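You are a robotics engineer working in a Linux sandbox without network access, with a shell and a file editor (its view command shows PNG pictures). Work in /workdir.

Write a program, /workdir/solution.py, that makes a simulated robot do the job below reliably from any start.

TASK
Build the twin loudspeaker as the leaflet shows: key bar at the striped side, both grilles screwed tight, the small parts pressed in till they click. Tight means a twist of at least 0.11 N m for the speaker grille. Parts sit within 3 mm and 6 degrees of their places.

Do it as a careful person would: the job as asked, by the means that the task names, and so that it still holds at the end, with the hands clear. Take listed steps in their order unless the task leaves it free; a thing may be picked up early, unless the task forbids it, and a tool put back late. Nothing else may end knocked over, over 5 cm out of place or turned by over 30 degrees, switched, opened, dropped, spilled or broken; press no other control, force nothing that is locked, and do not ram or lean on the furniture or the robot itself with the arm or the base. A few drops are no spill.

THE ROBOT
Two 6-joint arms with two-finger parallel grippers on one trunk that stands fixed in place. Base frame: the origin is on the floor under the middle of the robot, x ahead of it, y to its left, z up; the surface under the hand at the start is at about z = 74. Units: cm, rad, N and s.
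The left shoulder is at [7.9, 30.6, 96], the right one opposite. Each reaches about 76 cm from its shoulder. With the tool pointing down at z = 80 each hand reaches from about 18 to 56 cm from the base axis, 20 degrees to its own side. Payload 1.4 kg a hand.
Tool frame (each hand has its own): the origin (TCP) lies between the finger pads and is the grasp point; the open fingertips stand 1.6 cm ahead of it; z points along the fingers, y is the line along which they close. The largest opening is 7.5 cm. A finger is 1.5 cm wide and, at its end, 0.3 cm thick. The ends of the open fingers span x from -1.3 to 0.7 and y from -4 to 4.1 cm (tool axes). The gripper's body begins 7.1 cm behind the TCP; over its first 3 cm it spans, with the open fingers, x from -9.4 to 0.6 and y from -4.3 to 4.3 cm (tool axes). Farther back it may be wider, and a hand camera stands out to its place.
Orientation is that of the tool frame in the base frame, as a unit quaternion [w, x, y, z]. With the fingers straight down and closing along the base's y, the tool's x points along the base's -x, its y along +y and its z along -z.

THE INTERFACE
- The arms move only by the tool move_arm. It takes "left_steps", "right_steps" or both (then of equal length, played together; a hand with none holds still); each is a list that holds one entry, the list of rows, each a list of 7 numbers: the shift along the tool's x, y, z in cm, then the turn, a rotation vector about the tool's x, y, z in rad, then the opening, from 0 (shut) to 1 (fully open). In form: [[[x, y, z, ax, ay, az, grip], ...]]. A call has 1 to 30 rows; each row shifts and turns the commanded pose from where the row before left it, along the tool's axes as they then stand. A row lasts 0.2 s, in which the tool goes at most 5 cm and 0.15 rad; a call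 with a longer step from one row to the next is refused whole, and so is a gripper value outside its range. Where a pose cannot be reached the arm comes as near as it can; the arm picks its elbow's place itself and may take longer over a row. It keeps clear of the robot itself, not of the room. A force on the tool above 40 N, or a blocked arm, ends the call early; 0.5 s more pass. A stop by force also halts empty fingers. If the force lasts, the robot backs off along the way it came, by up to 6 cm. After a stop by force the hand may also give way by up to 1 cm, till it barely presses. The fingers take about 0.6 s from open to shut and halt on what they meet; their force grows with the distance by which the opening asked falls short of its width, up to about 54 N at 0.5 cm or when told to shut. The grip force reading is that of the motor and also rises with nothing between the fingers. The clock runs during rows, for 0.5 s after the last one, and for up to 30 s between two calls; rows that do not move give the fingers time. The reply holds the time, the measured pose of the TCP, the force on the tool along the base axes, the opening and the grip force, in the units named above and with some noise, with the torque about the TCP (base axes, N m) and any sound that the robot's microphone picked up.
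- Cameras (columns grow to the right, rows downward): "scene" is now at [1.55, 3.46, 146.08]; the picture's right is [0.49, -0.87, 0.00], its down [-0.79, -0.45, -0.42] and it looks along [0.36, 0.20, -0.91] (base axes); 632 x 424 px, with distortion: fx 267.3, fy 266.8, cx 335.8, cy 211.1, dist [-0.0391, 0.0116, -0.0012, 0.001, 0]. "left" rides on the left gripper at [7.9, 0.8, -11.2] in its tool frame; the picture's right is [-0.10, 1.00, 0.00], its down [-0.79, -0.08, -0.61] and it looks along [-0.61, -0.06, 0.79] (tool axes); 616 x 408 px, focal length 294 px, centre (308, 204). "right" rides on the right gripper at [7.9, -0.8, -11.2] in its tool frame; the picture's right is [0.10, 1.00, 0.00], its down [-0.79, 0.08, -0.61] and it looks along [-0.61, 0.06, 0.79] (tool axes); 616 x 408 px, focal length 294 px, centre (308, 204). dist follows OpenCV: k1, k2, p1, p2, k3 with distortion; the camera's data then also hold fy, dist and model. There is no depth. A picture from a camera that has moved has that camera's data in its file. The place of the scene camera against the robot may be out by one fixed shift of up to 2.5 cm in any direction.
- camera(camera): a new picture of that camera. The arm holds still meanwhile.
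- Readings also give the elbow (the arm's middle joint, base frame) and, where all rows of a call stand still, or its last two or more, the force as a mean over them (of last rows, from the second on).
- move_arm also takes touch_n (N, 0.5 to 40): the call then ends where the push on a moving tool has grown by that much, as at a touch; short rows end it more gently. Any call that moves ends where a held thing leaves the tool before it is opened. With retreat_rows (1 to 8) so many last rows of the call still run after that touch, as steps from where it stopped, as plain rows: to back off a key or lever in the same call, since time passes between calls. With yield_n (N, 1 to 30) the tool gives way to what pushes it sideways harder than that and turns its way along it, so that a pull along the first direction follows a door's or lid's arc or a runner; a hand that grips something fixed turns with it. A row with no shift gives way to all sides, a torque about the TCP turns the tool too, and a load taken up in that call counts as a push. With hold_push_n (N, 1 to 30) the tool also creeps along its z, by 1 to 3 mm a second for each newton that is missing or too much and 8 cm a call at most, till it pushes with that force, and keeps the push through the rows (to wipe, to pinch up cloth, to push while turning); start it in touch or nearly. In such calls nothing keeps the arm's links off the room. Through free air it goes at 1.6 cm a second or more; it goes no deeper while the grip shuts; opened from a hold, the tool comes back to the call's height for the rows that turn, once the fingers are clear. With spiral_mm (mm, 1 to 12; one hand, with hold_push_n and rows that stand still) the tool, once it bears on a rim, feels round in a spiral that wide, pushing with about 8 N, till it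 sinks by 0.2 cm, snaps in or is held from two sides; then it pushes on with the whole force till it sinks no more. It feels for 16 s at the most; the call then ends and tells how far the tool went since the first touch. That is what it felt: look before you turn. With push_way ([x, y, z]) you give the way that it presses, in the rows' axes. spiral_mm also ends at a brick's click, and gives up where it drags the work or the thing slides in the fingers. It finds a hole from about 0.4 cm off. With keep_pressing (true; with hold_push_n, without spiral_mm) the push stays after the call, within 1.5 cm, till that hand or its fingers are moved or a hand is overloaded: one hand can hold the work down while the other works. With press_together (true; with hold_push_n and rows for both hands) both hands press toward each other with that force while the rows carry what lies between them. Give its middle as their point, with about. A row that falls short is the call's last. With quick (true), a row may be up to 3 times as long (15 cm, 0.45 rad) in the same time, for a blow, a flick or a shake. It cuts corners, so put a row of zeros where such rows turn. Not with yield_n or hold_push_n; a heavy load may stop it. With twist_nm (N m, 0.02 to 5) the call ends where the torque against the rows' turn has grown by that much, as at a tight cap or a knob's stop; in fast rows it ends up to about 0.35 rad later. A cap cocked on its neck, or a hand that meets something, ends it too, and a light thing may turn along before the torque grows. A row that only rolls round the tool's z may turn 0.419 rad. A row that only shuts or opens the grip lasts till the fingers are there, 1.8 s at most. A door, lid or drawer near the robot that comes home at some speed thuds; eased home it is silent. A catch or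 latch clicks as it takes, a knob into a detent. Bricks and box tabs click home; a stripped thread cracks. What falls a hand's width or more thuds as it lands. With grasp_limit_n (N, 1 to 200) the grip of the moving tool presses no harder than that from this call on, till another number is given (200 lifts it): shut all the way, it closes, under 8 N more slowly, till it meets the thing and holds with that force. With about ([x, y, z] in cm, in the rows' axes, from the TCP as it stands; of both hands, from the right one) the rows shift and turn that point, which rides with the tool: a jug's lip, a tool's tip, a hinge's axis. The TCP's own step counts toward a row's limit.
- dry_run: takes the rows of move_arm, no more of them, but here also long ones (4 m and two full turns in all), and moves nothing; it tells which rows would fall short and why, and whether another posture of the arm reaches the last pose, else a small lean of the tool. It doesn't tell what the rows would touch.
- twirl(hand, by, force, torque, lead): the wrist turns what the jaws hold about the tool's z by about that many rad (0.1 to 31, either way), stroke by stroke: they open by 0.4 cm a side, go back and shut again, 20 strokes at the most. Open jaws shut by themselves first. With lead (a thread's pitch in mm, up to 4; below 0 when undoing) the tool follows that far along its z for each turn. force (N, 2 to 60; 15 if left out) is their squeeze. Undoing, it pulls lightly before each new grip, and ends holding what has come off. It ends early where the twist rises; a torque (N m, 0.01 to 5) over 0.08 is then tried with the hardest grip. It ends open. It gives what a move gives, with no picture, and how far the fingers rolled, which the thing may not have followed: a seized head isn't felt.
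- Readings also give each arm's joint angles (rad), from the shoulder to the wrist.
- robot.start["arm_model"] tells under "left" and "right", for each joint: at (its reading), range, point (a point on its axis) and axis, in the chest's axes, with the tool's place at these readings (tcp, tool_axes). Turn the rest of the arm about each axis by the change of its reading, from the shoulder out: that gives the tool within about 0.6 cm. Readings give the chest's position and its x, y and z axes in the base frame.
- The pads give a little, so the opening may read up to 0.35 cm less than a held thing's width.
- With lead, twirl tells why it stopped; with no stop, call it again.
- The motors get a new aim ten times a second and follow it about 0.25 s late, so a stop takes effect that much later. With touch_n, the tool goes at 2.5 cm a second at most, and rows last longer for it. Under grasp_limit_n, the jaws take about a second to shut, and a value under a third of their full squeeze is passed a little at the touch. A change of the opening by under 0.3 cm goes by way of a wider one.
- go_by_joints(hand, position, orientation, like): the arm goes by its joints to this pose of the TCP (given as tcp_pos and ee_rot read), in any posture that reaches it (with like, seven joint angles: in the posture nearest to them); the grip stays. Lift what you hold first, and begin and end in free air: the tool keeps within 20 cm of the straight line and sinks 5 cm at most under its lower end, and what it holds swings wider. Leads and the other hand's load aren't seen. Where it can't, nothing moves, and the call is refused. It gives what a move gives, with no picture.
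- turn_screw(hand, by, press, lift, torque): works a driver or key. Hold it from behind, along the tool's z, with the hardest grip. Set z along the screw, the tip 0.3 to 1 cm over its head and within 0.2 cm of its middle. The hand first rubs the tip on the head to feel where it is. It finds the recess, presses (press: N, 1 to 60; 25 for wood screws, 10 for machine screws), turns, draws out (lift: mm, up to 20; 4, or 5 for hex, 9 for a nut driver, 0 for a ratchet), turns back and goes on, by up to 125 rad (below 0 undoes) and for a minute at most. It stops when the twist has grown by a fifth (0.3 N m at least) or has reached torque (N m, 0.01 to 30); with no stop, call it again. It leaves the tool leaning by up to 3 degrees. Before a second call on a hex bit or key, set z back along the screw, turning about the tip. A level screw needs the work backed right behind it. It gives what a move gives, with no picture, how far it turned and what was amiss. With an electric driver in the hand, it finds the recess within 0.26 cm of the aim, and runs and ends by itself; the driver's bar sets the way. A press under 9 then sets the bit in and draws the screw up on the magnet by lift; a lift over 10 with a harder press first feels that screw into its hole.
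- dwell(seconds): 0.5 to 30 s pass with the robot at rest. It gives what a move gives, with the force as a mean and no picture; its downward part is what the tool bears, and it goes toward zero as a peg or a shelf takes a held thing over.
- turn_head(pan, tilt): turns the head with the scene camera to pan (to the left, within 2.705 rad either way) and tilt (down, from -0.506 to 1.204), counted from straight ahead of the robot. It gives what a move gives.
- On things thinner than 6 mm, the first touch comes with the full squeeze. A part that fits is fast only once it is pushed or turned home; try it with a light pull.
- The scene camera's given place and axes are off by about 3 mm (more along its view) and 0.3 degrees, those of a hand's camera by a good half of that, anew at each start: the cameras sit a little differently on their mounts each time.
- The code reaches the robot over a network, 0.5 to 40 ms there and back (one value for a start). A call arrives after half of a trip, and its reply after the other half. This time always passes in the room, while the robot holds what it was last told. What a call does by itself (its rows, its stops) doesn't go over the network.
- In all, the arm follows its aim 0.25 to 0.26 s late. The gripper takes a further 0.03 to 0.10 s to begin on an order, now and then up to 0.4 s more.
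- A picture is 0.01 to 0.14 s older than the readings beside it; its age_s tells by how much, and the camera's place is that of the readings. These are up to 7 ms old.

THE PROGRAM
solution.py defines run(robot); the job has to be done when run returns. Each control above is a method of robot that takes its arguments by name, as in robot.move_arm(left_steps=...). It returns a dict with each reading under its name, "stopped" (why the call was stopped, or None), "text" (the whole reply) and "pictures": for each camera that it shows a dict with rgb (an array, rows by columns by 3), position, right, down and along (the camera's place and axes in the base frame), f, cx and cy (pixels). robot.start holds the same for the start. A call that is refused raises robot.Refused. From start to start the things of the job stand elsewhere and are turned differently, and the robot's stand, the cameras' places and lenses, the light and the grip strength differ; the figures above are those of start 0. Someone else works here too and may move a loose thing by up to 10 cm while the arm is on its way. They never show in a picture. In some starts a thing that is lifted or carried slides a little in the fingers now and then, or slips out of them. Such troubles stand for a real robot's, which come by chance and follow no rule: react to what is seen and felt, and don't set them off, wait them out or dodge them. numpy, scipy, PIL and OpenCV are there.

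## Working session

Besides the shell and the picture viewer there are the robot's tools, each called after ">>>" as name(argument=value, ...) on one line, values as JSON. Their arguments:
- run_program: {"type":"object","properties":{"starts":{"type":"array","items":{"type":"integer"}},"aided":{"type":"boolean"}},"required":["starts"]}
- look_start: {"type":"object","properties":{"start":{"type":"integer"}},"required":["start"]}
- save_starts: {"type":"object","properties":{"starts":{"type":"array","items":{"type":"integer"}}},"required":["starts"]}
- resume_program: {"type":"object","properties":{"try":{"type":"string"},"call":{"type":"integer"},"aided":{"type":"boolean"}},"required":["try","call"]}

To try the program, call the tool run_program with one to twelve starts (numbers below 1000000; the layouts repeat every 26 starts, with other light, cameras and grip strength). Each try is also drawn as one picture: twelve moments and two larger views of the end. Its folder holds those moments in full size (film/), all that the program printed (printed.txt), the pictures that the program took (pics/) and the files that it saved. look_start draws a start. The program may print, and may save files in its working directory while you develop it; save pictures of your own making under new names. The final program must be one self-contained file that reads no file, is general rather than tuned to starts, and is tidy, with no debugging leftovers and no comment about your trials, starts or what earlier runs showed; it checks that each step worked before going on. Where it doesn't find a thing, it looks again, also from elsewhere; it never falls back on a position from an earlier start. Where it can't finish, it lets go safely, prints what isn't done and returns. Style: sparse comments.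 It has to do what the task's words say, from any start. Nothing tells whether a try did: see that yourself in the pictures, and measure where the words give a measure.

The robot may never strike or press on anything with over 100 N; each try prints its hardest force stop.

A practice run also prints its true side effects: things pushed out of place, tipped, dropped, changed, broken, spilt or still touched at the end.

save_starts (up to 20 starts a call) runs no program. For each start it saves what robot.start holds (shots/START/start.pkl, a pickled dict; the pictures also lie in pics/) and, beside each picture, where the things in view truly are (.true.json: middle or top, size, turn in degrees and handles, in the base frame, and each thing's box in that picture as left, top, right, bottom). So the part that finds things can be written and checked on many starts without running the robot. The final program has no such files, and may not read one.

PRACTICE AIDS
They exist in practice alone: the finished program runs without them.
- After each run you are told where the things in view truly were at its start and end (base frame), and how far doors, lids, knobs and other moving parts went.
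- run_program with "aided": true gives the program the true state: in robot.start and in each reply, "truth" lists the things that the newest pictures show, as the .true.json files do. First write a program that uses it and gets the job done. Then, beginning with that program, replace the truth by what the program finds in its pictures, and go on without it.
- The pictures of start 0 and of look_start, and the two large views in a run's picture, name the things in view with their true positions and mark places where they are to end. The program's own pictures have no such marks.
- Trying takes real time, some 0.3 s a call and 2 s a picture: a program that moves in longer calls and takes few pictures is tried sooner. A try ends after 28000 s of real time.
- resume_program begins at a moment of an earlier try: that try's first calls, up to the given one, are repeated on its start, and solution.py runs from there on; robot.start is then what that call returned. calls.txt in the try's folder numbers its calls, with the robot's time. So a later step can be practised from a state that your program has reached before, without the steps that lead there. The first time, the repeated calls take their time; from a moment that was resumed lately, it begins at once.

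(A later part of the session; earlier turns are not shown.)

```bash
cd /workdir; cat src/c_hand.py src/d_parts.py src/e_belief.py
```

```text
# ---------------------------------------------------------------- the hand

OPEN = 7.5
TIP = 1.58


def finger_shape(width):
    """The outlines of both fingers as their own camera sees them."""
    S = Shape(0.14).pen(1, DARK)
    outer = [(0.593, 0.31, 1.4), (0.593, 0.782, -1.2), (0.593, 2.041, -4.2)]
    inner = [(-4.483, 0.189, -3), (-2.554, 0.088, -0.6), (-1.704, 0.046, 0.4), (-0.777, 0.013, 1.2)]
    for s in (1, -1):
        for line in (outer, inner, [(0.593, 0.24, 1.503), (0.593, 0.02, 1.503)]):
            P = ((np.array(line) + [0, width / 2, 0]) * [1, s, 1])[::-s]
            for a, b in zip(P, P[1:]):
                S.line(a, b, 0.01)
    return S


def gripper_mask(view, mount, width):
    """The pixels of a hand camera that its own gripper covers."""
    mask = np.zeros((view.h, view.w), np.uint8)
    mask[284:] = 1
    tip = [(0.6, 0, 1.5), (0.6, 0.28, 1.5), (-0.4, 0, 1.55), (-0.4, 0.28, 1.55)]
    mid = [(0.6, 0.1, -1.2), (0.6, 0.78, -1.2), (-1.68, 0.05, 0.4), (-3.05, 0.12, -1.2)]
    root = [(0.6, 2.3, -4.8), (0.6, 2.65, -5.5), (0.6, 2.65, -7), (0.6, 0.3, -5.5), (-6.6, 0.3, -5.5)]
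    for s in (1, -1):
        for part in (tip + mid, mid + root):
            pts = (np.array(part) + [0, width / 2, 0]) * [1, s, 1]
            cv2.fillConvexPoly(mask, cv2.convexHull(np.rint(view.lens(mount.inv(pts))).astype(np.int32)), 1)
    return cv2.dilate(mask, np.ones((3, 3), np.uint8)) > 0


def finger_surface():
    pts = []
    for z in (TIP, 1.25, 0.85, 0.4, -0.1, -0.7, -1.4, -2.1, -2.9, -3.8, -4.8, -6):
        back = np.interp(z, [-7, -5.5, 0.4, 1.2, TIP], [-7.2, -6.6, -1.7, -0.8, -0.45])
        thick = np.interp(z, [-5.5, -1.2, TIP], [2.6, 0.78, 0.28])
        xs = np.linspace(back, 0.6, int(min(2.5 + (0.6 - back) / 0.8, 6)))
        pts += [(x, thick, z) for x in xs] + [(x, 0, z) for x in (back, 0.6)]
    return np.array(pts)


FINGER = finger_surface()


def finger_points(width):
    one = FINGER + [0, width / 2, 0]
    return np.r_[one, one * [1, -1, 1]]


def body_points(side):
    """Points of the gripper's body, wrist and camera, and how much room each needs around it."""
    body = [(x, y, -7.1) for x in (-9.4, -7, -4.5, -2, 0.7) for y in (-5.5, -3.3, -1.1, 1.1, 3.3, 5.5)]
    body += [(x, y, -10.2) for x in (-9.4, 0.7) for y in (-5.5, 0, 5.5)]
    wrist = [(-4.4, 0, z) for z in (-14, -18, -22, -26)]
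    lens = cam_mount(side)([(x, y, z) for x in (-1.2, 1.2) for y in (-1.2, 1.2) for z in (-2.4, 0)])
    return np.r_[body, wrist, lens, [(2, 0, -13), (5, 0, -12.6)]], np.r_[[0.5] * 36, [5] * 4, [0.1] * 8, 1.2, 1.2]


# ---------------------------------------------------------------- the parts
# Each frame has its origin under the part's middle. The case's striped side faces -y.

POSTS = [(a * 9.9, b * 4.4) for a in (-1, 1) for b in (1, -1)]
COLLARS = [(-6.4, 1.2), (6.4, 1.2)]
KEYS = {"red": -5.0, "white": -2.2, "yellow": 0.6, "knob": 4.6}
SOCKET = (-2.2, 0.5)
DECK = 4.4


def case_shape():
    S = Shape().paint("teal").box(0, 0, 11.1, 5.6, 0, 0.4)
    for s in (1, -1):
        S.box(0, s * 5.69, 11.3, 0.11, 0, 5).box(s * 11.19, 0, 0.11, 5.8, 0, 5)
    S.pen(1, LIGHT, TEAL).rect(0, 0, 11.28, 5.78, 5, 0.4)
    S.pen(0.7, LIGHT).rect(0, 0, 11.055, 5.555, 5, 0.3, hole=True)
    S.paint(None)
    for x, y in POSTS:
        S.box(x, y, 0.795, 0.795, 0.4, 4.41).pen(1, LIGHT).rect(x, y, 0.795, 0.795, 4.41, 0.25)
        S.pen(1.5, LIGHT).rect(x, y, 0.29, 0.29, 4.41, 0.05, hole=True)
    S.pen(0.7, LIGHT)
    for x, y, u, v, half in ((5, 3.8, 2.79, 1.47, 0.45), (-5, 3.8, 2.79, 1.47, 0.45), (-4.8, -1.4, 3.79, 2.13, 0.7)):
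        for a in (1, -1):
            for b in (1, -1):
                for bar in ((x + a * u, y + b * (v - half + 0.09), 0.09, half),
                            (x + a * (u - half + 0.09), y + b * v, half, 0.09)):
                    S.box(*bar, 0.4, 1.31).rect(*bar, 1.31, 0.1)
    for a in (1, -1):
        S.ring(4.8 + a * 2.7, -1.4 + a * 1.7, 0.29, 0.85)
    return S


def baffle_shape(loose):
    S = Shape().paint("slate")
    holes = [(*c, 1.955) for c in COLLARS] + [(0, 3.3, 1.03), (0, -0.5, 1.03)] + [(*p, 0.32) for p in POSTS]
    S.box(0, 0, 10.94, 5.44, 0.02, 0.48, holes)
    if loose:
        S.pen(1, LIGHT, DARK).rect(0, 0, 10.94, 5.44, 0.48, 0.2).pen(1, DARK).rect(0, 0, 10.94, 5.44, 0.02, 0.2)
    for x, y, r in holes:
        S.pen(1 if r > 1 else 2, LIGHT, DARK if loose else ANY).ring(x, y, r, 0.48, hole=True)
        if loose:
            S.pen(1, DARK).ring(x, y, r, 0.02, hole=True)
    S.pen(0.6, LIGHT)
    for x, y in COLLARS:
        S.drum(x, y, 2.495, 0.48, 0.92, 2.31).ring(x, y, 2.495, 0.92).ring(x, y, 2.31, 0.92, hole=True)
    S.box(0, -3.8, 6.6, 1.2, 0.48, 1.4).rect(0, -3.8, 6.6, 1.2, 1.4, 0.3)
    for name, x in KEYS.items():
        S.pen(2, LIGHT).ring(x, -3.8, 0.32, 1.4, hole=True)
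        if name != "knob":
            S.pen(1.2, LIGHT).ring(x, -3.8, 0.72, 1.4, hole=True).ring(x, -3.8, 0.91, 1.4)
    return S


def pin_shape(paint, cue, r, z0, z1, rounded):
    S = Shape(0.12).paint("dim").drum(0, 0, 0.25, 0, z0)
    S.paint(paint if paint != "silver" else "mirror").turned(r, z0, z1, cue, rounded=rounded)
    if paint == "silver":
        S.paint(paint).lump(circle(0, 0, r, z1))
    return S.pen(0.5, cue).flank(0, 0, 0.25, 0.1, 0.25, z0).pen(0.5, ANY, cue, True).ring(0, 0, 0.22, 0)


def tube_shape():
    S = Shape(0.16).paint("orange").drum(0, 0, 0.98, 0, 2.8).turned(1.35, 2.8, 3.4, RED, rounded=0.04)
    S.pen(1, RED).flank(0, 0, 0.98, 0.1, 0.98, 2.8).pen(1, ANY, RED, True).ring(0, 0, 0.98, 0)
    return S.pen(1, LIGHT).ring(0, 0, 0.825, 3.4, hole=True)


def tweeter_shape():
    S = Shape(0.16).paint("steel").drum(0, 0, 0.98, 0, 1.11).turned(1.35, 1.11, 1.73, ANY, ANY, 0.13)
    S.pen(0.5).flank(0, 0, 0.98, 0.1, 0.98, 1.11).pen(0.5, under=True).ring(0, 0, 0.98, 0)
    S.paint("black").lump(np.r_[circle(0, 0, 0.78, 1.73), circle(0, 0, 0.45, 2.07), [(0, 0, 2.2)]])
    return S.paint(None).drum(0, 0, 0.6, 1.73, 1.98).pen(1.5, LIGHT).ring(0, 0, 0.79, 1.73, hole=True)


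def driver_shape():
    S = Shape(0.22).paint("steel").drum(0, 0, 1.28, 0, 1.02).pen(0.5).flank(0, 0, 1.28, 0, 1.28, 1.02).ring(0, 0, 1.28, 0)
    S.paint("black").lump(np.r_[circle(0, 0, 1.3, 1.02), circle(0, 0, 2.06, 2.31)]).turned(2.2, 2.31, 3, DARK)
    S.paint(None).drum(0, 0, 1.28, 1.02, 2.31).drum(0, 0, 1.65, 1.7, 2.31)
    return S.flank(0, 0, 1.3, 1.02, 2.06, 2.31).pen(1, ANY, DARK, True).ring(0, 0, 1.28, 1.02)


def grille_shape():
    return Shape().paint("cream").turned(2.95, 0, 1.0, ANY).drum(0, 0, 2.5, 1.0, 1.12)


def pad_shape():
    return Shape(0.2).paint("foam").block(2.5, 1.2, 0.05, 1.95, ANY, 0.05).pen(0.5).uprights(0, 0, 2.5, 1.2, 0.1, 1.9)


def battery_shape():
    S = Shape(0.22).paint("blue").block(3.5, 1.86, 0, 1.8, BLUE, 0.55)
    return S.paint("white").box(0, 0, 0.82, 1.22, 1.7, 1.8).pen(1, BLUE).rect(0, 0, 0.82, 1.22, 1.8, hole=True)


def radio_shape():
    S = Shape(0.12).paint("black").box(0, 0, 0.15, 0.6, 0, 0.6).paint("red").box(0, 0, 0.92, 1.3, 0.6, 0.7)
    S.pen(1, ANY, RED, True).rect(0, 0, 0.92, 1.3, 0.62).pen(1, ANY, RED).rect(0, 0, 0.92, 1.3, 0.7)
    S.box(0, 0, 0.8, 1.12, 0.7, 1.35).pen(1, LIGHT, RED).rect(0, 0, 0.8, 1.12, 1.35)
    return S.paint("steel").box(0, 0, 0.61, 0.82, 1.35, 1.38).pen(1.5, RED).rect(0, 0, 0.61, 0.82, 1.38, hole=True)


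def amplifier_shape():
    S = Shape(0.18).paint("green").box(0, 0, 3.3, 2.3, 0, 0.16)
    S.pen(1, LIGHT, GREEN).rect(0, 0, 3.3, 2.3, 0.16, 0.15).pen(1, ANY, GREEN, True).rect(0, 0, 3.3, 2.3, 0, 0.15)
    S.paint("steel").box(0.5, 0, 1.11, 1.11, 0.16, 1.35).pen(0.6, GREY).rect(0.5, 0, 1.11, 1.11, 0.16)
    S.pen(0.6, LIGHT).rect(0.5, 0, 1.11, 1.11, 1.35)
    S.paint("black").box(*SOCKET, 0.44, 0.95, 0.16, 0.83).pen(1, LIGHT, GREY).rect(*SOCKET, 0.44, 0.95, 0.83)
    S.pen(1, DARK).rect(*SOCKET, 0.44, 0.95, 0.16).pen(1, LIGHT).rect(*SOCKET, 0.17, 0.63, 0.83, 0.02, hole=True)
    for s in (1, -1):
        S.pen(1.5, GREEN).ring(s * 2.7, s * 1.7, 0.21, 0.16, hole=True)
    for y in (-0.55, -1.52):
        S.drum(2.65, y, 0.36, 0.16, 1.3).pen(0.4, GREY).ring(2.65, y, 0.36, 1.3).flank(2.65, y, 0.36, 0.16, 0.36, 1.3)
    return S


def rack_shape():
    return Shape(0.3).paint("navy").block(10.05, 4.38, 0, 1.17, BLUE)


def leaflet_shape():
    S = Shape().paint("white").lump([(x, y, z) for y in (-21, 21) for x, z in ((0, 0), (15, 24.5), (18, 0))]).paint(None)
    for u in np.arange(12) / 12:
        S.box(9 + 7 * u, 0, 9 - 7 * u, 20.7, 25 * u, 25 * u + 2.1)
    return S


class Kind:
    """period is the turn about z that leaves the part as it was, 0 for a round one.
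    A grip is a point between the pads, the way they close (None for any), the width, and how far out on the fingers."""

    def __init__(self, shape, count, period, grips=(), mass=0.01):
        self.shape, self.count, self.period, self.grips, self.mass = shape, count, period, grips, mass
        self.hull = np.concatenate([P for P, _ in shape.lumps])
        self.size = np.ptp(self.hull, axis=0).max()
        bulk = [np.ptp(P, axis=0).prod() for P, _ in shape.lumps]
        self.centre = np.average([P.mean(0) for P, _ in shape.lumps], 0, bulk)
        self.radius = norm(self.hull - self.centre).max()
        self.skin = np.r_[self.hull, shape.E[::4, :3]] if self.size > 4.5 else self.hull
        self.paints = {colour for _, colour in shape.lumps}
        self.rests = [np.eye(3)]
        for turn, span in ((rx, 181), (ry, 181 if period else 0)):
            ways = [turn(a) for a in np.radians(np.arange(-2, span + 4, 2))]
            high = [((self.centre - self.hull) @ R[2]).max() for R in ways]
            self.rests += [ways[i] for i in range(8, len(ways) - 1) if high[i - 1] > high[i] <= high[i + 1]]

    def resting(self, x, y, R, floor=TABLE):
        """The pose with the centre over x, y and the lowest point on the floor."""
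        return Pose(np.r_[[x, y] - (R @ self.centre)[:2], floor - (self.hull @ R[2]).min() * (R[2, 2] < 0.9999)], R)


def kinds():
    def round_kind(shape, count, z, width, out):
        return Kind(shape, count, 0, [((0, 0, z), None, width, out)])

    walls = [((x, s * 5.67, 4.0), PI / 2, 0.25, 0.6) for s in (1, -1) for x in (0, -2, 2, -4, 4, -6, 6)]
    walls += [((s * 11.17, y, 3.7), 0, 0.25, 0.6) for s in (1, -1) for y in (0, -1.5, 1.5)]
    out = {
        "case": Kind(case_shape(), 1, 2 * PI, walls, 0.27),
        "rack": Kind(rack_shape(), 1, PI),
        "leaflet": Kind(leaflet_shape(), 1, 2 * PI),
        "baffle": Kind(baffle_shape(True), 1, 2 * PI, [((x, -3.8, 1.05), PI / 2, 2.4, 1.15) for x in (0, -1.5, 1.5, -3, 3)], 0.12),
        "pad": Kind(pad_shape(), 2, PI, [((0, 0, 1.5), 0, 5.0, 1.0), ((0, 0, 1.3), PI / 2, 2.4, 0.8)]),
        "battery": Kind(battery_shape(), 1, PI, [((0, 0, 1.0), PI / 2, 3.7, 0.9)], 0.06),
        "amplifier": Kind(amplifier_shape(), 1, 2 * PI, [((0.5, 0, 0.9), PI / 2, 2.2, 1.1)], 0.02),
        "radio": Kind(radio_shape(), 1, PI, [((0, 0, 1.1), PI / 2, 2.24, 1.25), ((0, 0, 1.1), 0, 1.6, 1.25)]),
        "rivet": round_kind(pin_shape("cream", ANY, 0.7, 1.46, 1.95, 0.11), 4, 1.7, 1.4, 1.2),
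        "driver": round_kind(driver_shape(), 2, 2.8, 4.4, 1.33),
        "grille": round_kind(grille_shape(), 2, 0.65, 5.9, 1.2),
        "tube": round_kind(tube_shape(), 1, 3.1, 2.7, 1.2),
        "tweeter": round_kind(tweeter_shape(), 1, 1.42, 2.7, 1.2),
        "knob": round_kind(pin_shape("silver", ANY, 1.0, 0.85, 2.15, 0.12), 1, 1.6, 2.0, 1.05),
    }
    for name, cue in (("yellow", YELLOW), ("white", BLUE), ("red", RED)):
        out[name] = round_kind(pin_shape(name, cue, 0.7, 0.85, 1.55, 0.14), 1, 1.25, 1.4, 1.2)
    return out


KINDS = kinds()
SEATED_BAFFLE = baffle_shape(False)


# ---------------------------------------------------------------- what is believed

class Belief:
    """One Kalman filter over the errors of the arms and cameras and the poses of all things."""

    def __init__(self):
        self.x, self.P, self.things, self.spare = np.zeros(0), np.zeros((0, 0)), [], []

    def block(self, sigma):
        n, m = len(self.x), len(sigma)
        if not self.spare:
            self.x, self.P = np.pad(self.x, (0, m)), np.pad(self.P, (0, m))
        at = self.spare.pop() if self.spare else slice(n, n + m)
        self.reset(at, sigma)
        return at

    def release(self, at):
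        self.spare.append(at)

    def reset(self, at, sigma):
        self.P[at] = self.P[:, at] = 0
        self.loosen(at, sigma)

    def loosen(self, at, sigma):
        self.P[at, at] += np.diag(np.square(sigma))

    def fade(self, at, keep, sigma):
        self.x[at] *= keep
        self.P[at] *= keep
        self.P[:, at] *= keep
        self.loosen(at, np.asarray(sigma) * np.sqrt(1 - keep ** 2))

    def rows(self, *parts):
        G = np.zeros((len(parts[0][1]), len(self.x)))
        for at, J in parts:
            G[:, at] += J
        return G

    def spread(self, G):
        return G @ self.P @ G.T

    def redefine(self, at, G):
        """From now on the states at stand for G x."""
        self.P[at] = G @ self.P
        self.P[:, at] = self.P @ G.T

    def know(self, G, change, sigma):
        """G x is found to be off by change, give or take sigma."""
        K = self.P @ G.T @ np.linalg.inv(self.spread(G) + np.diag(np.square(sigma)))
        self.update(K @ change, K @ G @ self.P)

    def learn(self, G, S, change, info):
        """G x had the covariance S, and a measurement with that information has moved it by change."""
        K = self.P @ G.T @ np.linalg.inv(S)
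        self.update(K @ change, K @ (S - np.linalg.inv(np.linalg.inv(S) + info)) @ K.T)

    def update(self, step, gain):
        self.x += step
        self.P -= (gain + gain.T) / 2
        for thing in self.things:
            thing.local = thing.local.nudged(self.x[thing.at])
            self.x[thing.at] = 0


def carried(point, to):
    """Maps a small shift and turn about point to the same motion about to."""
    T = np.eye(6)
    T[:3, 3:] = -skew(to - point)
    return T
```

```bash
cd /workdir; cat src/f_arm.py src/g_things.py
```

```text
# ---------------------------------------------------------------- an arm

MOUNT, ZERO, GIVE, STAND, SLACK, WANDER = slice(0, 6), slice(6, 12), slice(12, 18), slice(18, 23), slice(23, 29), slice(29, 35)
WANDER_SIGMA = np.radians([0.07, 0.07, 0.1, 0.12, 0.08, 0.12])
BACKLASH = np.radians([0.125, 0.01, 0.01, 0.02, 0.05, 0.03])
STIFFNESS = np.array([80.0, 80, 80, 10, 10, 10])
SMOOTH = [1, 3, 4]


class Trouble(Exception):
    """A step can't be done as planned."""


class Arm:
    """Tracks the aim that the robot holds, and models where the hand truly is for a joint reading."""

    def __init__(self, robot, side, belief):
        self.robot, self.side, self.belief = robot, side, belief
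        self.at = belief.block(np.r_[0.15, 0.15, 0.18, [0.0025] * 3, [0.04] * 6, 0, 0.003, 0.004, 0.012, 0.012, 0.012,
                                     [0.3] * 3, 0.015, 0.02, 0.35 * BACKLASH, WANDER_SIGMA])
        self.x[SLACK], self.x[GIVE] = BACKLASH, [0, 0.002, 0.002, 0.011, 0.011, 0.011]
        self.q, self.slack, self.bias, self.load = None, np.zeros(6), np.zeros(6), 0.0
        self.grip, self.held, self.told, self.adrift, self.clicks = 1.0, None, [], False, 0
        self.note(robot.start)
        self.aim = self.q.copy()
        self.body, self.room = body_points(side)

    @property
    def x(self):
        return self.belief.x[self.at]

    @property
    def mount(self):
        return cam_mount(self.side).nudged(self.x[MOUNT])

    @property
    def tool(self):
        return self.model(self.q)[0]

    pose = tool

    def errors(self):
        return self.belief.rows((self.at, self.model(self.q)[1]))

    def points(self, width=None, load=None):
        """Points of the hand, and of a load in the tool's frame, with the room that each needs."""
        more = finger_points(self.width if width is None else width)
        if load is not None:
            more = np.r_[more, load]
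        return np.r_[self.body, more], np.r_[self.room, np.zeros(len(more))]

    def doubt(self):
        return np.sqrt(np.linalg.eigvalsh(self.belief.spread(self.errors()[:3]))[-1])

    def torques(self, q):
        pts, axes, tool = chain(self.side, q)
        spots = [(pts[1] + pts[2]) / 2, (pts[2] + pts[3]) / 2, (pts[3] + pts[4]) / 2,
                 tool([-4.4, 0, -15]), tool([-4, 0, -9]), tool.p]
        mass = np.triu(np.ones((6, 6)), -1) * [1.3, 1.0, 0.45, 0.4, 0.7, self.load]
        lever = mass @ spots - mass.sum(1)[:, None] * pts
        return 0.0981 * (lever[:, 0] * axes[:, 1] - lever[:, 1] * axes[:, 0])

    def stand(self):
        x, p = self.x[STAND], shoulder(self.side)
        return Pose(p + x[:3], rotm([x[3], x[4], 0])) @ Pose(-p)

    def bent(self, q):
        x = self.x
        return x[ZERO] + x[GIVE] * self.torques(q) - x[SLACK] * self.slack + x[WANDER]

    def model(self, q):
        """The tool's true pose, and how it changes with the arm's errors."""
        pts, axes, tool = chain(self.side, q + self.bent(q))
        J = np.vstack([np.cross(axes, tool.p - pts).T, axes.T])
        A = np.c_[np.zeros((6, 6)), J, J * self.torques(q), carried(pts[0], tool.p)[:, :5], -J * self.slack, J]
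        return self.stand() @ tool, A

    def joints(self, pose, margin=0.03):
        """The readings at which the tool truly has this pose, or None."""
        true = ik(self.side, self.stand().inv @ pose)
        if true is None:
            return None
        q = true - self.bent(true - self.x[ZERO])
        return q if np.all(q > Q_LO + margin) and np.all(q < Q_HI - margin) and q[2] > BEND + 0.1 + 2 * margin else None

    def note(self, reply):
        q = np.delete(reply[self.side + "_joint angles"], 2)
        self.read = Pose(reply[self.side + "_tcp_pos"],
                         Rotation.from_quat(np.roll(reply[self.side + "_ee_rot"], -1)).as_matrix())
        J = jacobian(self.side, q)
        noise = np.diag(np.square([8, 8, 8, 0.7, 0.7, 0.7]))
        self.moved(q + J.T @ np.linalg.solve(J @ J.T + noise, self.read.minus(fk(self.side, q))))
        self.width, self.force = reply[self.side + "_gripper_width"], np.array(reply[self.side + "_force"])
        self.reply = reply
        sounds = " ".join(line for line in reply["text"].split("\n") if line.startswith("heard"))
        self.clicks += "snap" in sounds or "click" in sounds

    def moved(self, q):
        if self.q is not None:
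            step = q - self.q
            self.slack = np.clip(self.slack + step / BACKLASH, -1, 1)
            at = slice(self.at.start + WANDER.start, self.at.stop)
            self.belief.fade(at, np.exp(-norm(step) / 0.5 - 0.03 * min(norm(step) / 0.005, 1)), WANDER_SIGMA)
        self.q = q

    def view(self, pic=None):
        """A picture of the hand's camera, placed as the model has it."""
        view = View(pic or self.robot.camera(camera=self.side)["pictures"][self.side])
        nominal = cam_mount(self.side)
        self.told.append((self.read.inv @ view.told).minus(nominal))
        read = view.told @ nominal.nudged(np.median(self.told, 0)).inv
        J = jacobian(self.side, self.q)
        self.moved(self.q + J.T @ np.linalg.solve(J @ J.T + np.eye(6) * 0.01, read.minus(fk(self.side, self.q))))
        view.blind, view.owner = gripper_mask(view, self.mount, self.width), self
        self.place_camera(view)
        return view

    def place_camera(self, view):
        tool, A = self.model(self.q)
        view.cam = tool @ self.mount
        A = carried(tool.p, view.cam.p) @ A
        A[:, MOUNT] = np.kron(np.eye(2), tool.R)
        view.errors = self.at, A

    def find_fingers(self, view):
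        """Learn how the camera sits on the hand from where it sees the fingers."""
        blind, view.blind, view.cam = view.blind, np.zeros_like(view.blind), self.mount
        view.blind[284:] = True
        G = self.belief.rows((slice(self.at.start, self.at.start + 6), -carried(view.cam.p, np.zeros(3))))
        S = self.belief.spread(G) + np.diag(np.square([0.015, 0.008, 0.015, 0.001, 0.001, 0.001]))
        fit = seek(view, finger_shape(self.width), Pose(), np.linalg.inv(S), 11, reaches=(4, 3, 2, 1.5, 1.5))
        if fit.match > 0.6:
            self.belief.learn(G, S, fit.pose.minus(Pose()), fit.info)
        view.blind = gripper_mask(view, self.mount, self.width)
        self.place_camera(view)
        return fit.match > 0.6

    def friction(self, q):
        """How far each joint trails its aim."""
        t = np.abs(self.torques(q))
        return np.radians([0.15, 0.1 + 0.068 * t[1], 0.07 + 0.045 * t[2], 0.22 + 0.1 * t[3], 0.3, 0.24])

    def spring(self, q, force, point):
        """How far each joint's aim must lie ahead for a point of the tool to exert a force."""
        pts, axes, tool = chain(self.side, q + self.bent(q))
        return np.cross(axes, tool(point) - pts) @ force / 100 / STIFFNESS

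    def neutral(self, q):
        """The aim at which the joints rest at q without help from their friction."""
        if self.held is None:
            return q + self.bias
        return q + self.bias + self.spring(q, 9.81 * self.load * UP, self.held.local(self.held.kind.centre))

    def row(self, a, b, grip):
        step = a.inv @ b
        return [*map(float, step.p), *map(float, rotv(step.R)), float(grip)]

    def send(self, rows, **options):
        """Play rows. Tells whether the robot's aim has followed them all."""
        self.note(self.robot.move_arm(**{self.side + "_steps": [rows]}, **options))
        if self.reply["stopped"] or "out of reach" in self.reply["text"]:
            self.aim = self.q.copy()
            self.adrift |= "is now the measured one" not in self.reply["text"]
            return False
        return True

    def play(self, path, speed=1.0, rest=0, **options):
        """Lead the aim through joint positions. Tells whether it got to the last one."""
        path = [np.clip(q, np.maximum(Q_LO + 0.01, [-9, -9, BEND + 0.08, -9, -9, -9]), Q_HI - 0.01) for q in path]
        rows, pose = [], fk(self.side, self.aim)
        for a, b in zip([self.aim] + path, path):
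            v = jacobian(self.side, (a + b) / 2) @ (b - a)
            n = int(max(norm(v[:3]) / 4.9, norm(v[3:]) / 0.147) / speed) + 1
            while True:
                poses = [pose] + [fk(self.side, a + (b - a) * (i + 1) / n) for i in range(n)]
                leg = np.array([self.row(p, r, self.grip) for p, r in zip(poses, poses[1:])])
                if norm(leg[:, :3]).max() < 4.95 * speed and norm(leg[:, 3:6]).max() < 0.149:
                    break
                n += 1
            rows, pose = rows + leg.tolist(), poses[-1]
        rows += [self.row(pose, pose, self.grip)] * rest
        if not all(self.send(rows[i:i + 30], **options) for i in range(0, len(rows), 30)):
            return False
        self.aim = path[-1]
        return True

    def resync(self):
        """In free air: give the robot a fresh aim, after a call that has left it unknown."""
        pose, q = self.read, self.q
        try:
            self.note(self.robot.go_by_joints(hand=self.side, position=pose.p.tolist(), like=np.insert(q, 2, 0).tolist(),
                                              orientation=np.roll(Rotation.from_matrix(pose.R).as_quat(), 1).tolist()))
        except self.robot.Refused:
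            return
        self.aim, self.adrift = q, bool(self.reply["stopped"])
        self.bias *= 0.5

    def lead(self, path, **options):
        """Like play, for readings to be reached: the aim runs ahead of them by the joints' friction."""
        aims, way = [], np.clip((self.aim - self.neutral(self.q)) / self.friction(self.q), -1, 1)
        for a, b in zip([self.q] + path, path):
            way = np.clip(way + (b - a) / np.radians(0.1), -1, 1) * (np.abs(b - a) > np.radians(0.03))
            aims.append(self.neutral(b) + way * self.friction(b))
        done = self.play(aims, **options)
        if done and "touch_n" not in options:
            self.bias += 0.2 * np.clip(path[-1] - self.q, -0.01, 0.01) * (np.abs(b - a) > 0.02)
        return done

    def line(self, goal, start=None, step=1.5):
        """Readings along a straight way of the tool, or None."""
        start = start or self.tool
        d = goal.minus(start)
        n = int(max(norm(d[:3]) / step, norm(d[3:]) / 0.14)) + 1
        path = [self.joints(start.nudged(d * (i + 1) / n), 0.0) for i in range(n)]
        return None if any(q is None for q in path) else path

    def poised(self, step):
        """The aim at which the joints are about to take this step, and the others rest."""
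        lag, way = self.aim - self.neutral(self.q), np.sign(step)
        play = self.friction(self.q)
        return self.neutral(self.q) + np.where(step == 0, 0.3 * np.clip(lag, -play, play), way * np.clip(lag * way, play, 2.5 * play))

    def leverage(self, q, point):
        tool, A = self.model(q)
        return carried(tool.p, tool(point)) @ A[:, ZERO]

    def settle(self, goal, within, tries=8, point=(0, 0, 0), turn=0.012):
        """Creep till a point of the tool is within so much of its place. Small errors are left to the wrist."""
        weight = 1 / np.r_[np.zeros(3) + within, np.zeros(3) + turn]
        for left in range(tries, -1, -1):
            miss = np.r_[goal(point) - self.tool(point), goal.minus(self.tool)[3:]] * weight
            if np.abs(miss).max() < 1 or not left:
                break
            step = self.fewest_joints(self.leverage(self.q, point) * weight[:, None], miss)
            if not self.play([self.poised(step) + step]):
                raise Trouble("the %s arm was stopped" % self.side)
        return np.abs(miss).max()

    @staticmethod
    def fewest_joints(J, miss):
        """The step that removes most of the miss, given that each joint that moves lands a little off."""
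        scatter = norm(J, 0) * np.radians([0.09, 0.12, 0.3, 0.13, 0.12, 0.12])
        best = np.inf, None
        for n in range(1, 64):
            use = np.array([n >> j & 1 for j in range(6)], bool)
            step = np.zeros(6)
            step[use] = np.linalg.solve(J[:, use].T @ J[:, use] + np.eye(use.sum()) / 0.04 ** 2, J[:, use].T @ miss)
            cost = norm(miss - J @ step) ** 2 + 0.5 * (scatter[use] ** 2).sum()
            if cost < best[0]:
                best = cost, step
        return best[1]

    def glide(self, shift, point):
        """A short straight move of a point of the tool. The elbow, which sticks and jerks, stays out of it."""
        n = int(norm(shift) / 0.3) + 1
        steps = np.zeros((n + 1, 6))
        for i in range(n):
            steps[i + 1] = steps[i]
            steps[i + 1, SMOOTH] += np.linalg.solve(self.leverage(self.q + steps[i], point)[:3, SMOOTH], shift / n)
        steps *= np.abs(steps[-1]) > np.radians(0.06)
        return self.play(list(self.poised(steps[-1]) + steps))

    def bear(self, force, point):
        """In touch with something: press straight down on it with so many newtons."""
        ahead = self.spring(self.q, -force * UP, point)
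        aim = self.neutral(self.q) + ahead + 0.5 * np.clip(ahead, -self.friction(self.q), self.friction(self.q))
        return self.play(list(np.linspace(self.aim, aim, 5)[1:]), rest=1)

    def set_grip(self, width, rest=1, **options):
        self.grip = float(np.clip(width / OPEN, 0, 1))
        return self.send([[0.0] * 6 + [self.grip]] * rest, **options)


# ---------------------------------------------------------------- the head and the things

class Head:
    def __init__(self, robot, belief):
        self.robot, self.belief = robot, belief
        self.at = belief.block([1.2, 1.2, 1.2, 0.006, 0.006, 0.006])

    def view(self, pic=None):
        view = View(pic or self.robot.camera(camera="scene")["pictures"]["scene"])
        view.owner = self
        self.place_camera(view)
        return view

    def place_camera(self, view):
        view.cam, view.errors = view.told.nudged(self.belief.x[self.at]), (self.at, np.eye(6))


class Thing:
    """Its pose is kept against its parent: the room, a hand or another thing."""

    def __init__(self, belief, name, pose, spread):
        self.belief, self.name, self.kind = belief, name, KINDS[name]
        self.shape, self.sure, self.fitted, self.clicked = self.kind.shape, False, False, False
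        self.at = belief.block(np.ones(6))
        self.put(pose, spread)
        belief.things.append(self)

    def __repr__(self):
        return "%s at %.1f, %.1f" % (self.name, *self.centre[:2])

    def put(self, pose, spread, turn=None):
        self.parent, self.local = None, pose
        lean = 0.001 if pose.tilt < 0.01 else 0.04
        turn = turn or min(spread / self.kind.radius, 0.15) * (1 if self.kind.period or lean > 0.01 else 0.05)
        self.belief.reset(self.at, [spread, spread, 0.01 + lean, lean, lean, turn])

    def stir(self, shift, turn, rise=0.0, lean=0.0):
        self.belief.loosen(self.at, [shift, shift, rise, lean, lean, turn])

    @property
    def pose(self):
        return self.local if self.parent is None else self.parent.pose @ self.local

    @property
    def centre(self):
        return self.pose(self.kind.centre)

    def errors(self):
        if self.parent is None:
            return self.belief.rows((self.at, np.eye(6)))
        base = self.parent.pose
        return self.belief.rows((self.at, np.kron(np.eye(2), base.R))) \
            + carried(base.p, base(self.local.p)) @ self.parent.errors()

    def attach(self, parent):
        pose, G = self.pose, self.errors()
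        if parent is not None:
            base = parent.pose
            G = np.kron(np.eye(2), base.R.T) @ (G - carried(base.p, pose.p) @ parent.errors())
            pose = base.inv @ pose
        self.belief.redefine(self.at, G)
        self.parent, self.local = parent, pose

    def expected(self, view):
        """How the thing's apparent pose hangs on the belief, and its covariance."""
        at, A = view.errors
        p = self.pose.p
        G = self.errors() - self.belief.rows((at, carried(view.cam.p, p) @ A))
        ray = p - view.cam.p
        S = self.belief.spread(G) + np.diag(np.square([0.012] * 3 + [0.0012 + 0.025 / self.kind.size ** 2] * 3))
        S[:3, :3] += np.outer(ray, ray) * (0.0012 * norm(ray) / self.kind.size) ** 2
        return G, S

    def sight(self, view, others=(), least=0.45, wider=1.0):
        """Find it in a view near where it is expected."""
        G, S = self.expected(view)
        pose, size = self.pose, self.kind.size
        across = np.linalg.svd([pose.p - view.cam.p])[2][1:]
        reach = 3 * wider * np.sqrt(np.linalg.eigvalsh(across @ S[:3, :3] @ across.T)[-1]) * view.f[0] / norm(pose.p - view.cam.p)
        info = np.linalg.inv(S * wider ** 2)
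        if reach < 3.5:
            fit = track(view, self.shape, pose, info, others, (3, 2, 1.5, 1.5))
        else:
            steps = min(int(2 * wider * np.sqrt(S[5, 5]) * size / 1.2), 4)
            fit = seek(view, self.shape, pose, info, min(reach, 70), others, np.arange(-steps, steps + 1) * 1.2 / size)
        change = fit.pose.minus(pose)
        fit.surprise = change @ np.linalg.solve(S, change)
        fit.good = fit.match > least and fit.surprise < 40 * wider ** 2 and fit.count > 5
        return fit

    def accept(self, view, fit):
        G, S = self.expected(view)
        self.belief.learn(G, S, fit.pose.minus(self.pose), fit.info)
        view.owner.place_camera(view)
```

```bash
cd /workdir; cat src/h_find.py src/i_sight.py
```

```text
# ---------------------------------------------------------------- telling things from the table
# Colours are logarithmic and taken against the table's: brightness from and to, red and blue tint,
# the least and most of that tint, and its scatter.

PAINTS = {
    "teal": (-1.3, 0.1, -0.82, 0.32, 0.5, 1.3, 0.09), "navy": (-1.0, -0.1, -0.37, 0.51, 0.6, 1.2, 0.06),
    "blue": (-0.9, 0.15, -0.62, 0.78, 0.6, 1.15, 0.08), "slate": (-1.3, -0.3, -0.08, 0.25, 0.6, 1.2, 0.04),
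    "black": (-2.5, -0.6, -0.07, 0.23, 0.3, 1.4, 0.06), "red": (-1.3, -0.15, 0.9, 0.07, 0.3, 1.3, 0.08),
    "orange": (-1.5, 0.05, 0.45, -0.55, 0.4, 1.7, 0.1), "yellow": (-0.8, 0.15, 0.13, -0.93, 0.3, 1.25, 0.08),
    "green": (-1.2, -0.2, -0.75, -0.24, 0.4, 1.4, 0.1), "cream": (-0.5, 0.6, -0.015, 0.08, None, 1.2, 0.017),
    "foam": (-0.55, 0.55, -0.03, 0.14, None, 1.15, 0.02), "white": (-0.4, 0.75, -0.04, 0.18, None, 1.1, 0.02),
    "silver": (-0.6, 0.7, -0.065, 0.21, None, 1.15, 0.025), "steel": (-1.15, 0.45, -0.07, 0.19, 0.0, 1.15, 0.035),
    "mirror": (-0.9, 0.45, -0.07, 0.19, 0.0, 1.15, 0.035), "dim": (-1.6, 0.2, -0.03, 0.1, 0.0, 1.5, 0.3),
}


def fill(image, uv, value=1):
    cv2.fillConvexPoly(image, cv2.convexHull(np.rint(np.clip(uv, -3000, 3000) * 8).astype(np.int32)), value, shift=3)
    return image


def grown(mask, by):
    return cv2.dilate(mask.astype(np.uint8), cv2.getStructuringElement(cv2.MORPH_ELLIPSE, (2 * by + 1,) * 2)) > 0


def ramp(x, lo, hi):
    return np.clip((x - lo) / (hi - lo), 0, 1)


def silhouette(view, kind, pose):
    mask = np.zeros((view.h, view.w), np.uint8)
    for P, _ in kind.shape.lumps:
        Q = view.cam.inv(pose(P))
        if Q[:, 2].max() > 1:
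            fill(mask, view.lens(Q))
    return mask > 0


class Colours:
    """A view's colours against those of the table around."""

    def __init__(self, view, seed):
        L = np.log(view.soft + 6)
        F = np.dstack([L.mean(2), L[..., 0] - L[..., 1], L[..., 2] - L[..., 1]])
        warm = seed & (F[..., 2] < -0.06) & (np.abs(F[..., 1]) < 0.15)
        usual = np.median(F[warm], 0) if warm.sum() > 300 else np.array([4.8, 0.0, -0.19])
        D, limits = F - usual, (0.08, -0.6, 0.6)
        for _ in range(2):
            bare = (norm(D[..., 1:]) < limits[0]) & (D[..., 0] > limits[1]) & (D[..., 0] < limits[2]) & ~view.blind
            sums = cv2.resize(np.dstack([F * bare[..., None], bare]).astype(np.float32), None, fx=0.25, fy=0.25,
                              interpolation=cv2.INTER_AREA)
            sums = cv2.GaussianBlur(sums, (0, 0), 3 if view.dist is not None else 7) + 1e-3 * np.r_[usual, 1].astype(np.float32)
            D, limits = F - cv2.resize(sums[..., :3] / sums[..., 3:], F.shape[1::-1]), (0.045, -0.25, 0.1)
        self.D = D
        tint, light = norm(D[..., 1:]), D[..., 0]
        self.fore = np.max([ramp(tint + 0.04 * np.minimum(light, 0), 0.05, 0.1), ramp(-light, 0.8, 1.1),
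                            ramp(light, 0.1, 0.22) * ramp(D[..., 2], 0.01, 0.035)], 0)

    def fits(self, paint, window=np.s_[:, :]):
        lo, hi, red, blue, least, most, scatter = PAINTS[paint]
        light, tint, way = self.D[window][..., 0], self.D[window][..., 1:], np.array([red, blue], np.float32)
        share = np.clip(tint @ way / (way @ way), np.clip(1.9 * light, 0, 0.85) if least is None else least, most)
        off = norm(tint - share[..., None] * way) / scatter
        return np.exp(-0.5 * (off ** 2 + ((light - np.clip(light, lo, hi)) / 0.12) ** 2))

    def worth(self, paint, window):
        fit, fore = self.fits(paint, window), self.fore[window]
        return (fore * (1.25 * fit - 0.25) + (1 - fore) * (0.9 * fit - 1)).astype(np.float32)


class Guess:
    def __init__(self, name, pose, score, share):
        self.name, self.pose, self.score, self.share, self.match = name, pose, score, share, 0.0

    @property
    def value(self):
        return self.score * (0.3 + self.match)


class Patch:
    """A part of a view in which to try out what stands there."""

    def __init__(self, view, colours, middle, half, hidden):
        self.view, self.colours, self.middle = view, colours, np.asarray(middle, float)
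        self.corner = np.rint(self.middle).astype(int) - half
        self.size = 2 * half + 1
        lo, hi = np.clip(self.corner, 0, [view.w, view.h]), np.clip(self.corner + self.size, 0, [view.w, view.h])
        self.window = np.s_[lo[1]:hi[1], lo[0]:hi[0]]
        self.inner = np.s_[lo[1] - self.corner[1]:hi[1] - self.corner[1], lo[0] - self.corner[0]:hi[0] - self.corner[0]]
        self.open = self.padded(~hidden[self.window])
        self.maps = {}

    def padded(self, image):
        out = np.zeros((self.size, self.size), np.float32)
        out[self.inner] = image
        return out

    def worth(self, paint):
        if paint not in self.maps:
            self.maps[paint] = self.padded(self.colours.worth(paint, self.window)) * self.open
        return self.maps[paint]

    def render(self, kind, pose):
        image, paints = np.zeros((self.size, self.size), np.uint8), sorted(kind.paints)
        order = 1 if pose.inv(self.view.cam.p)[2] > kind.centre[2] else -1
        for P, paint in kind.shape.lumps[::order]:
            uv = self.view.project(pose(P)) - self.corner
            fill(image, uv - 0.4 * unit(uv - uv.mean(0)), paints.index(paint) + 1)
        return [(paint, (image == i + 1).astype(np.float32)) for i, paint in enumerate(paints)]

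    def judge(self, name, pose, slide=0):
        """How much of the picture's colour it explains, at its best shift within slide pixels."""
        layers = self.render(KINDS[name], pose)
        inner = np.s_[slide:self.size - slide, slide:self.size - slide]
        total = sum(cv2.matchTemplate(self.worth(paint), mask[inner], cv2.TM_CCORR) for paint, mask in layers)
        v, u = np.unravel_index(total.argmax(), total.shape)
        centre = pose(KINDS[name].centre)
        pose = pose.shifted(self.view.at_height(self.view.project(centre) + [u - slide, v - slide], centre[2]) - centre)
        whole = sum(mask for _, mask in layers)
        seen = (whole[inner] * self.open[v:v + self.size - 2 * slide, u:u + self.size - 2 * slide]).sum()
        guess = Guess(name, pose, total[v, u], total[v, u] / max(seen, 1))
        guess.seen = seen / max(whole.sum(), 1)
        return guess

    def guesses(self, name, slide, toppled, floor):
        kind, out = KINDS[name], []
        for R in kind.rests[1:] if toppled else kind.rests[:1]:
            level = abs(R[2, 2]) > 0.999
            span = kind.period if level else 2 * PI
            for yaw in np.arange(0, max(span, 0.1), PI / (16 if kind.size > 10 else 8)):
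                high = kind.resting(0, 0, R, floor)(kind.centre)[2]
                out.append(self.judge(name, kind.resting(*self.view.at_height(self.middle, high)[:2], rz(yaw) @ R, floor), slide))
        return out

    def refine(self, guess, others):
        kind = KINDS[guess.name]
        lean = 0.002 if guess.pose.tilt < 0.01 else 0.15
        turn = 0.25 if kind.period or lean > 0.01 else 0.01
        fit = track(self.view, kind.shape, guess.pose, prior_info([0.5, 0.5, 0.06 + lean, lean, lean, turn]), others,
                    (5, 4, 3, 2, 1.5, 1.5) if self.size > 60 else (3, 2, 1.5, 1.5))
        guess = self.judge(guess.name, fit.pose)
        guess.match, guess.fit = fit.match, fit
        return guess


def identify(view, colours, blob, hidden, names, others=(), topple=True, floor=TABLE):
    """The likeliest thing behind a blob of pixels, or None."""
    v, u = np.nonzero(blob)
    middle = np.array([u.mean(), v.mean()])
    scale = view.f[0] / (view.cam.inv(view.at_height(middle, floor + 1))[2])
    area = len(u) / scale ** 2
    shares = {paint: colours.fits(paint, (v, u)).mean() for paint in PAINTS}
    names = [name for name in names if area > 0.03 * KINDS[name].radius ** 2
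             and max(shares[paint] for paint in KINDS[name].paints) > 0.15]
    if not names:
        return None
    slide = int(min(max(np.ptp(u), np.ptp(v)) / 2, 45) + 3)
    patches = {name: Patch(view, colours, middle, int(1.25 * KINDS[name].radius * scale) + slide + 2, hidden) for name in names}
    best = None
    for toppled in (False, True)[:1 + topple]:
        found = sorted((g for name in names for g in patches[name].guesses(name, slide, toppled, floor)), key=lambda g: -g.score)
        for guess in found[:8 if toppled else 4]:
            if guess.score > max(0.7 * found[0].score, 0.6 * best.score if best else 0):
                guess = patches[guess.name].refine(guess, others)
                if best is None or guess.value > best.value * (1.08 if toppled and best.pose.tilt < 0.01 else 1):
                    best = guess
        if best and best.match > 0.7 and best.score > 0.65 * len(u):
            break
    return best


# ---------------------------------------------------------------- looking

LARGE = ("case", "rack", "baffle", "leaflet")
SMALL = [name for name in KINDS if name not in LARGE]


def blobs(mask, least):
    n, labels, stats, _ = cv2.connectedComponentsWithStats(mask.astype(np.uint8))
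    return [labels == i for i in 1 + np.argsort(-stats[1:, 4]) if stats[i, 4] >= least]


def hull_of(mask):
    return cv2.convexHull(cv2.findNonZero(mask.astype(np.uint8)))[:, 0]


class Sight:
    """Keeps the list of things up to date from pictures."""

    def __init__(self, robot):
        self.robot, self.belief = robot, Belief()
        self.arms = [Arm(robot, side, self.belief) for side in SIDES]
        self.head = Head(robot, self.belief)
        self.things, self.table = self.belief.things, None

    def named(self, name):
        return [t for t in self.things if t.name == name]

    def add(self, name, pose, spread):
        return Thing(self.belief, name, pose, spread)

    def forget(self, thing):
        self.things.remove(thing)
        self.belief.release(thing.at)

    def inland(self, P):
        """How far points lie inside the table's edge."""
        way = unit(np.roll(self.table, -1, 0) - self.table)
        off = np.asarray(P)[..., None, :2] - self.table
        return (way[:, 0] * off[..., 1] - way[:, 1] * off[..., 0]).min(-1)

    def covers(self, view, centre, radius, but=None):
        """The things that may hide what stands at centre."""
        ray, out = centre - view.cam.p, []
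        for t in self.things:
            pose = t.pose
            d = pose(t.kind.centre) - view.cam.p
            along = np.clip(d @ ray / (ray @ ray), 0, 1)
            if t is not but and norm(d - along * ray) < t.kind.radius + radius:
                near = but is not None and (t is but.parent or t.parent is but or t.parent is but.parent is not None)
                out.append((t.shape, pose, (-0.012 if t.kind.size > 10 else 0.03) if near else 0.12))
        return out

    def observe(self, view, thing, least=0.45, wider=1.0):
        fit = thing.sight(view, self.covers(view, thing.centre, thing.kind.radius, thing), least, wider)
        if fit.good:
            thing.accept(view, fit)
        return fit

    def mask_robot(self, view):
        mask = np.zeros((view.h, view.w), np.uint8)
        if view.owner is self.head:
            fill(mask, view.project(np.array([(x, y, 96) for x in (2, 14.3) for y in (-37, 37)])))
        for arm in self.arms:
            if arm is not view.owner:
                joints, _, tool = chain(arm.side, arm.q + arm.bent(arm.q))
                bones = [joints[0], joints[2], joints[3], joints[4], tool([-3, 0, -7]), tool([5, 0, -10]), tool.p]
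                for a, b in zip(bones, bones[1:]):
                    Q = view.cam.inv(np.array([p + 6 * d for p in (a, b) for d in np.r_[np.eye(3), -np.eye(3)]]))
                    if Q[:, 2].min() > 3:
                        fill(mask, view.lens(Q))
        view.blind = view.blind | (mask > 0)

    def on_table(self, view, margin=0.0):
        uv = np.dstack(np.meshgrid(np.arange(0, view.w, 4) + 1.5, np.arange(0, view.h, 4) + 1.5))
        P = view.at_height(uv, TABLE)
        inside = self.inland(P) if self.table is not None else 1 - np.abs((P[..., :2] - [47, 0]) / [17, 35]).max(-1)
        return (cv2.resize(inside.astype(np.float32), None, fx=4, fy=4)[:view.h, :view.w] > margin) & ~view.blind

    def colours(self, view):
        if view.colours is None:
            self.mask_robot(view)
            view.colours = Colours(view, self.on_table(view))
        return view.colours

    def find_table(self, view):
        bare = cv2.morphologyEx((self.colours(view).fore < 0.3).astype(np.uint8), cv2.MORPH_OPEN, np.ones((5, 5)))
        top = blobs(bare, 5000)
        if not top:
            raise Trouble("the table isn't in sight")
        P = view.at_height(hull_of(top[0]), TABLE)[:, :2].astype(np.float32)
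        self.table = cv2.convexHull(cv2.boxPoints(cv2.minAreaRect(P)))[:, 0].astype(float)

    def find_leaflet(self, view):
        colours = self.colours(view)
        paper = blobs(cv2.morphologyEx((colours.fits("white") * (colours.D[..., 0] > 0.2) * ~view.blind > 0.2).astype(np.uint8),
                                       cv2.MORPH_CLOSE, np.ones((3, 3))), 1500)
        for blob in paper:
            P = view.at_height(hull_of(blob), TABLE)[:, :2]
            foot = P[np.argsort(P[:, 0])][0]
            legs = [(b - a) * np.sign(b[1] - a[1]) for a, b in zip(P, np.roll(P, 1, 0)) if max(a[0], b[0]) < foot[0] + 20]
            if self.inland(foot) > 0 and legs:
                way = unit(max(legs, key=lambda d: d[1]))
                base = flat(0, 0, np.arctan2(-way[0], way[1]))
                Q = P @ base.R[:2, :2]
                front = Q[Q[:, 0] < Q[:, 0].min() + 2]
                pose = base @ Pose([Q[:, 0].min(), (front[:, 1].min() + front[:, 1].max()) / 2, 0])
                return self.note_down(view, "leaflet", pose, 0.7)

    def note_down(self, view, name, pose, spread):
        """A new thing, tied to the camera that saw it."""
        thing = self.add(name, pose, 3.0)
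        if pose.tilt < 0.01:
            thing.local = flat(*pose.p[:2], pose.yaw, pose.p[2] if pose.p[2] > TABLE + 0.35 else TABLE)
        across = np.linalg.svd([pose.p - view.cam.p])[2][1:]
        self.belief.know(across @ thing.expected(view)[0][:3], across @ (pose.p - thing.local.p), [spread, spread])
        view.owner.place_camera(view)
        return thing

    def find_large(self, view):
        colours, area = self.colours(view), self.on_table(view)
        for name, paint in (("case", "teal"), ("rack", "navy"), ("baffle", "slate")):
            hidden = view.blind | self.taken(view, [t for t in self.things if t.name in LARGE and t.name != "leaflet"], 0)
            mask = (colours.fits(paint) > 0.3) & area & ~hidden & ~self.taken(view, self.named("leaflet") * (name != "case"), 0)
            found = [identify(view, colours, blob, hidden, [name], topple=False) for blob in blobs(mask, 400)[:2]]
            best = max(filter(None, found), key=lambda g: g.value, default=None)
            if best and best.share > 0.3 and not self.named(name):
                self.note_down(view, name, best.pose, 0.25).stir(0, 0.02)

    def taken(self, view, things, margin):
        mask = np.zeros((view.h, view.w), bool)
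        for t in things:
            mask |= silhouette(view, t.kind, t.pose)
        return grown(mask, margin) if margin else mask

    def find_small(self, view, known, within, topple=True):
        """Guesses for whatever shows on the table besides the known things."""
        colours = self.colours(view)
        hidden = ~self.on_table(view, 1.5) | self.taken(view, known, 2)
        todo, out = blobs((colours.fore > 0.5) & ~hidden, 3), []
        while todo:
            blob = todo.pop(0)
            v, u = np.nonzero(blob)
            spot = view.at_height([u.mean(), v.mean()], TABLE + 1)
            area = len(u) * (view.cam.inv(spot)[2] / view.f[0]) ** 2
            if norm(spot - view.cam.p) > within or not 0.3 < area < 120:
                continue
            others = [c for c in self.covers(view, spot, 3) if any(c[0] is t.shape and norm(c[1].p - t.pose.p) < 1e-6 for t in known)]
            guess = identify(view, colours, blob, hidden, SMALL, others, topple)
            if guess and guess.share > 0.15 and guess.seen > 0.25:
                out.append(guess)
                hidden = hidden | grown(silhouette(view, KINDS[guess.name], guess.pose), 2)
                todo += [b for b in blobs(blob & ~hidden, 3) if b.sum() < len(u)]
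        return out
```

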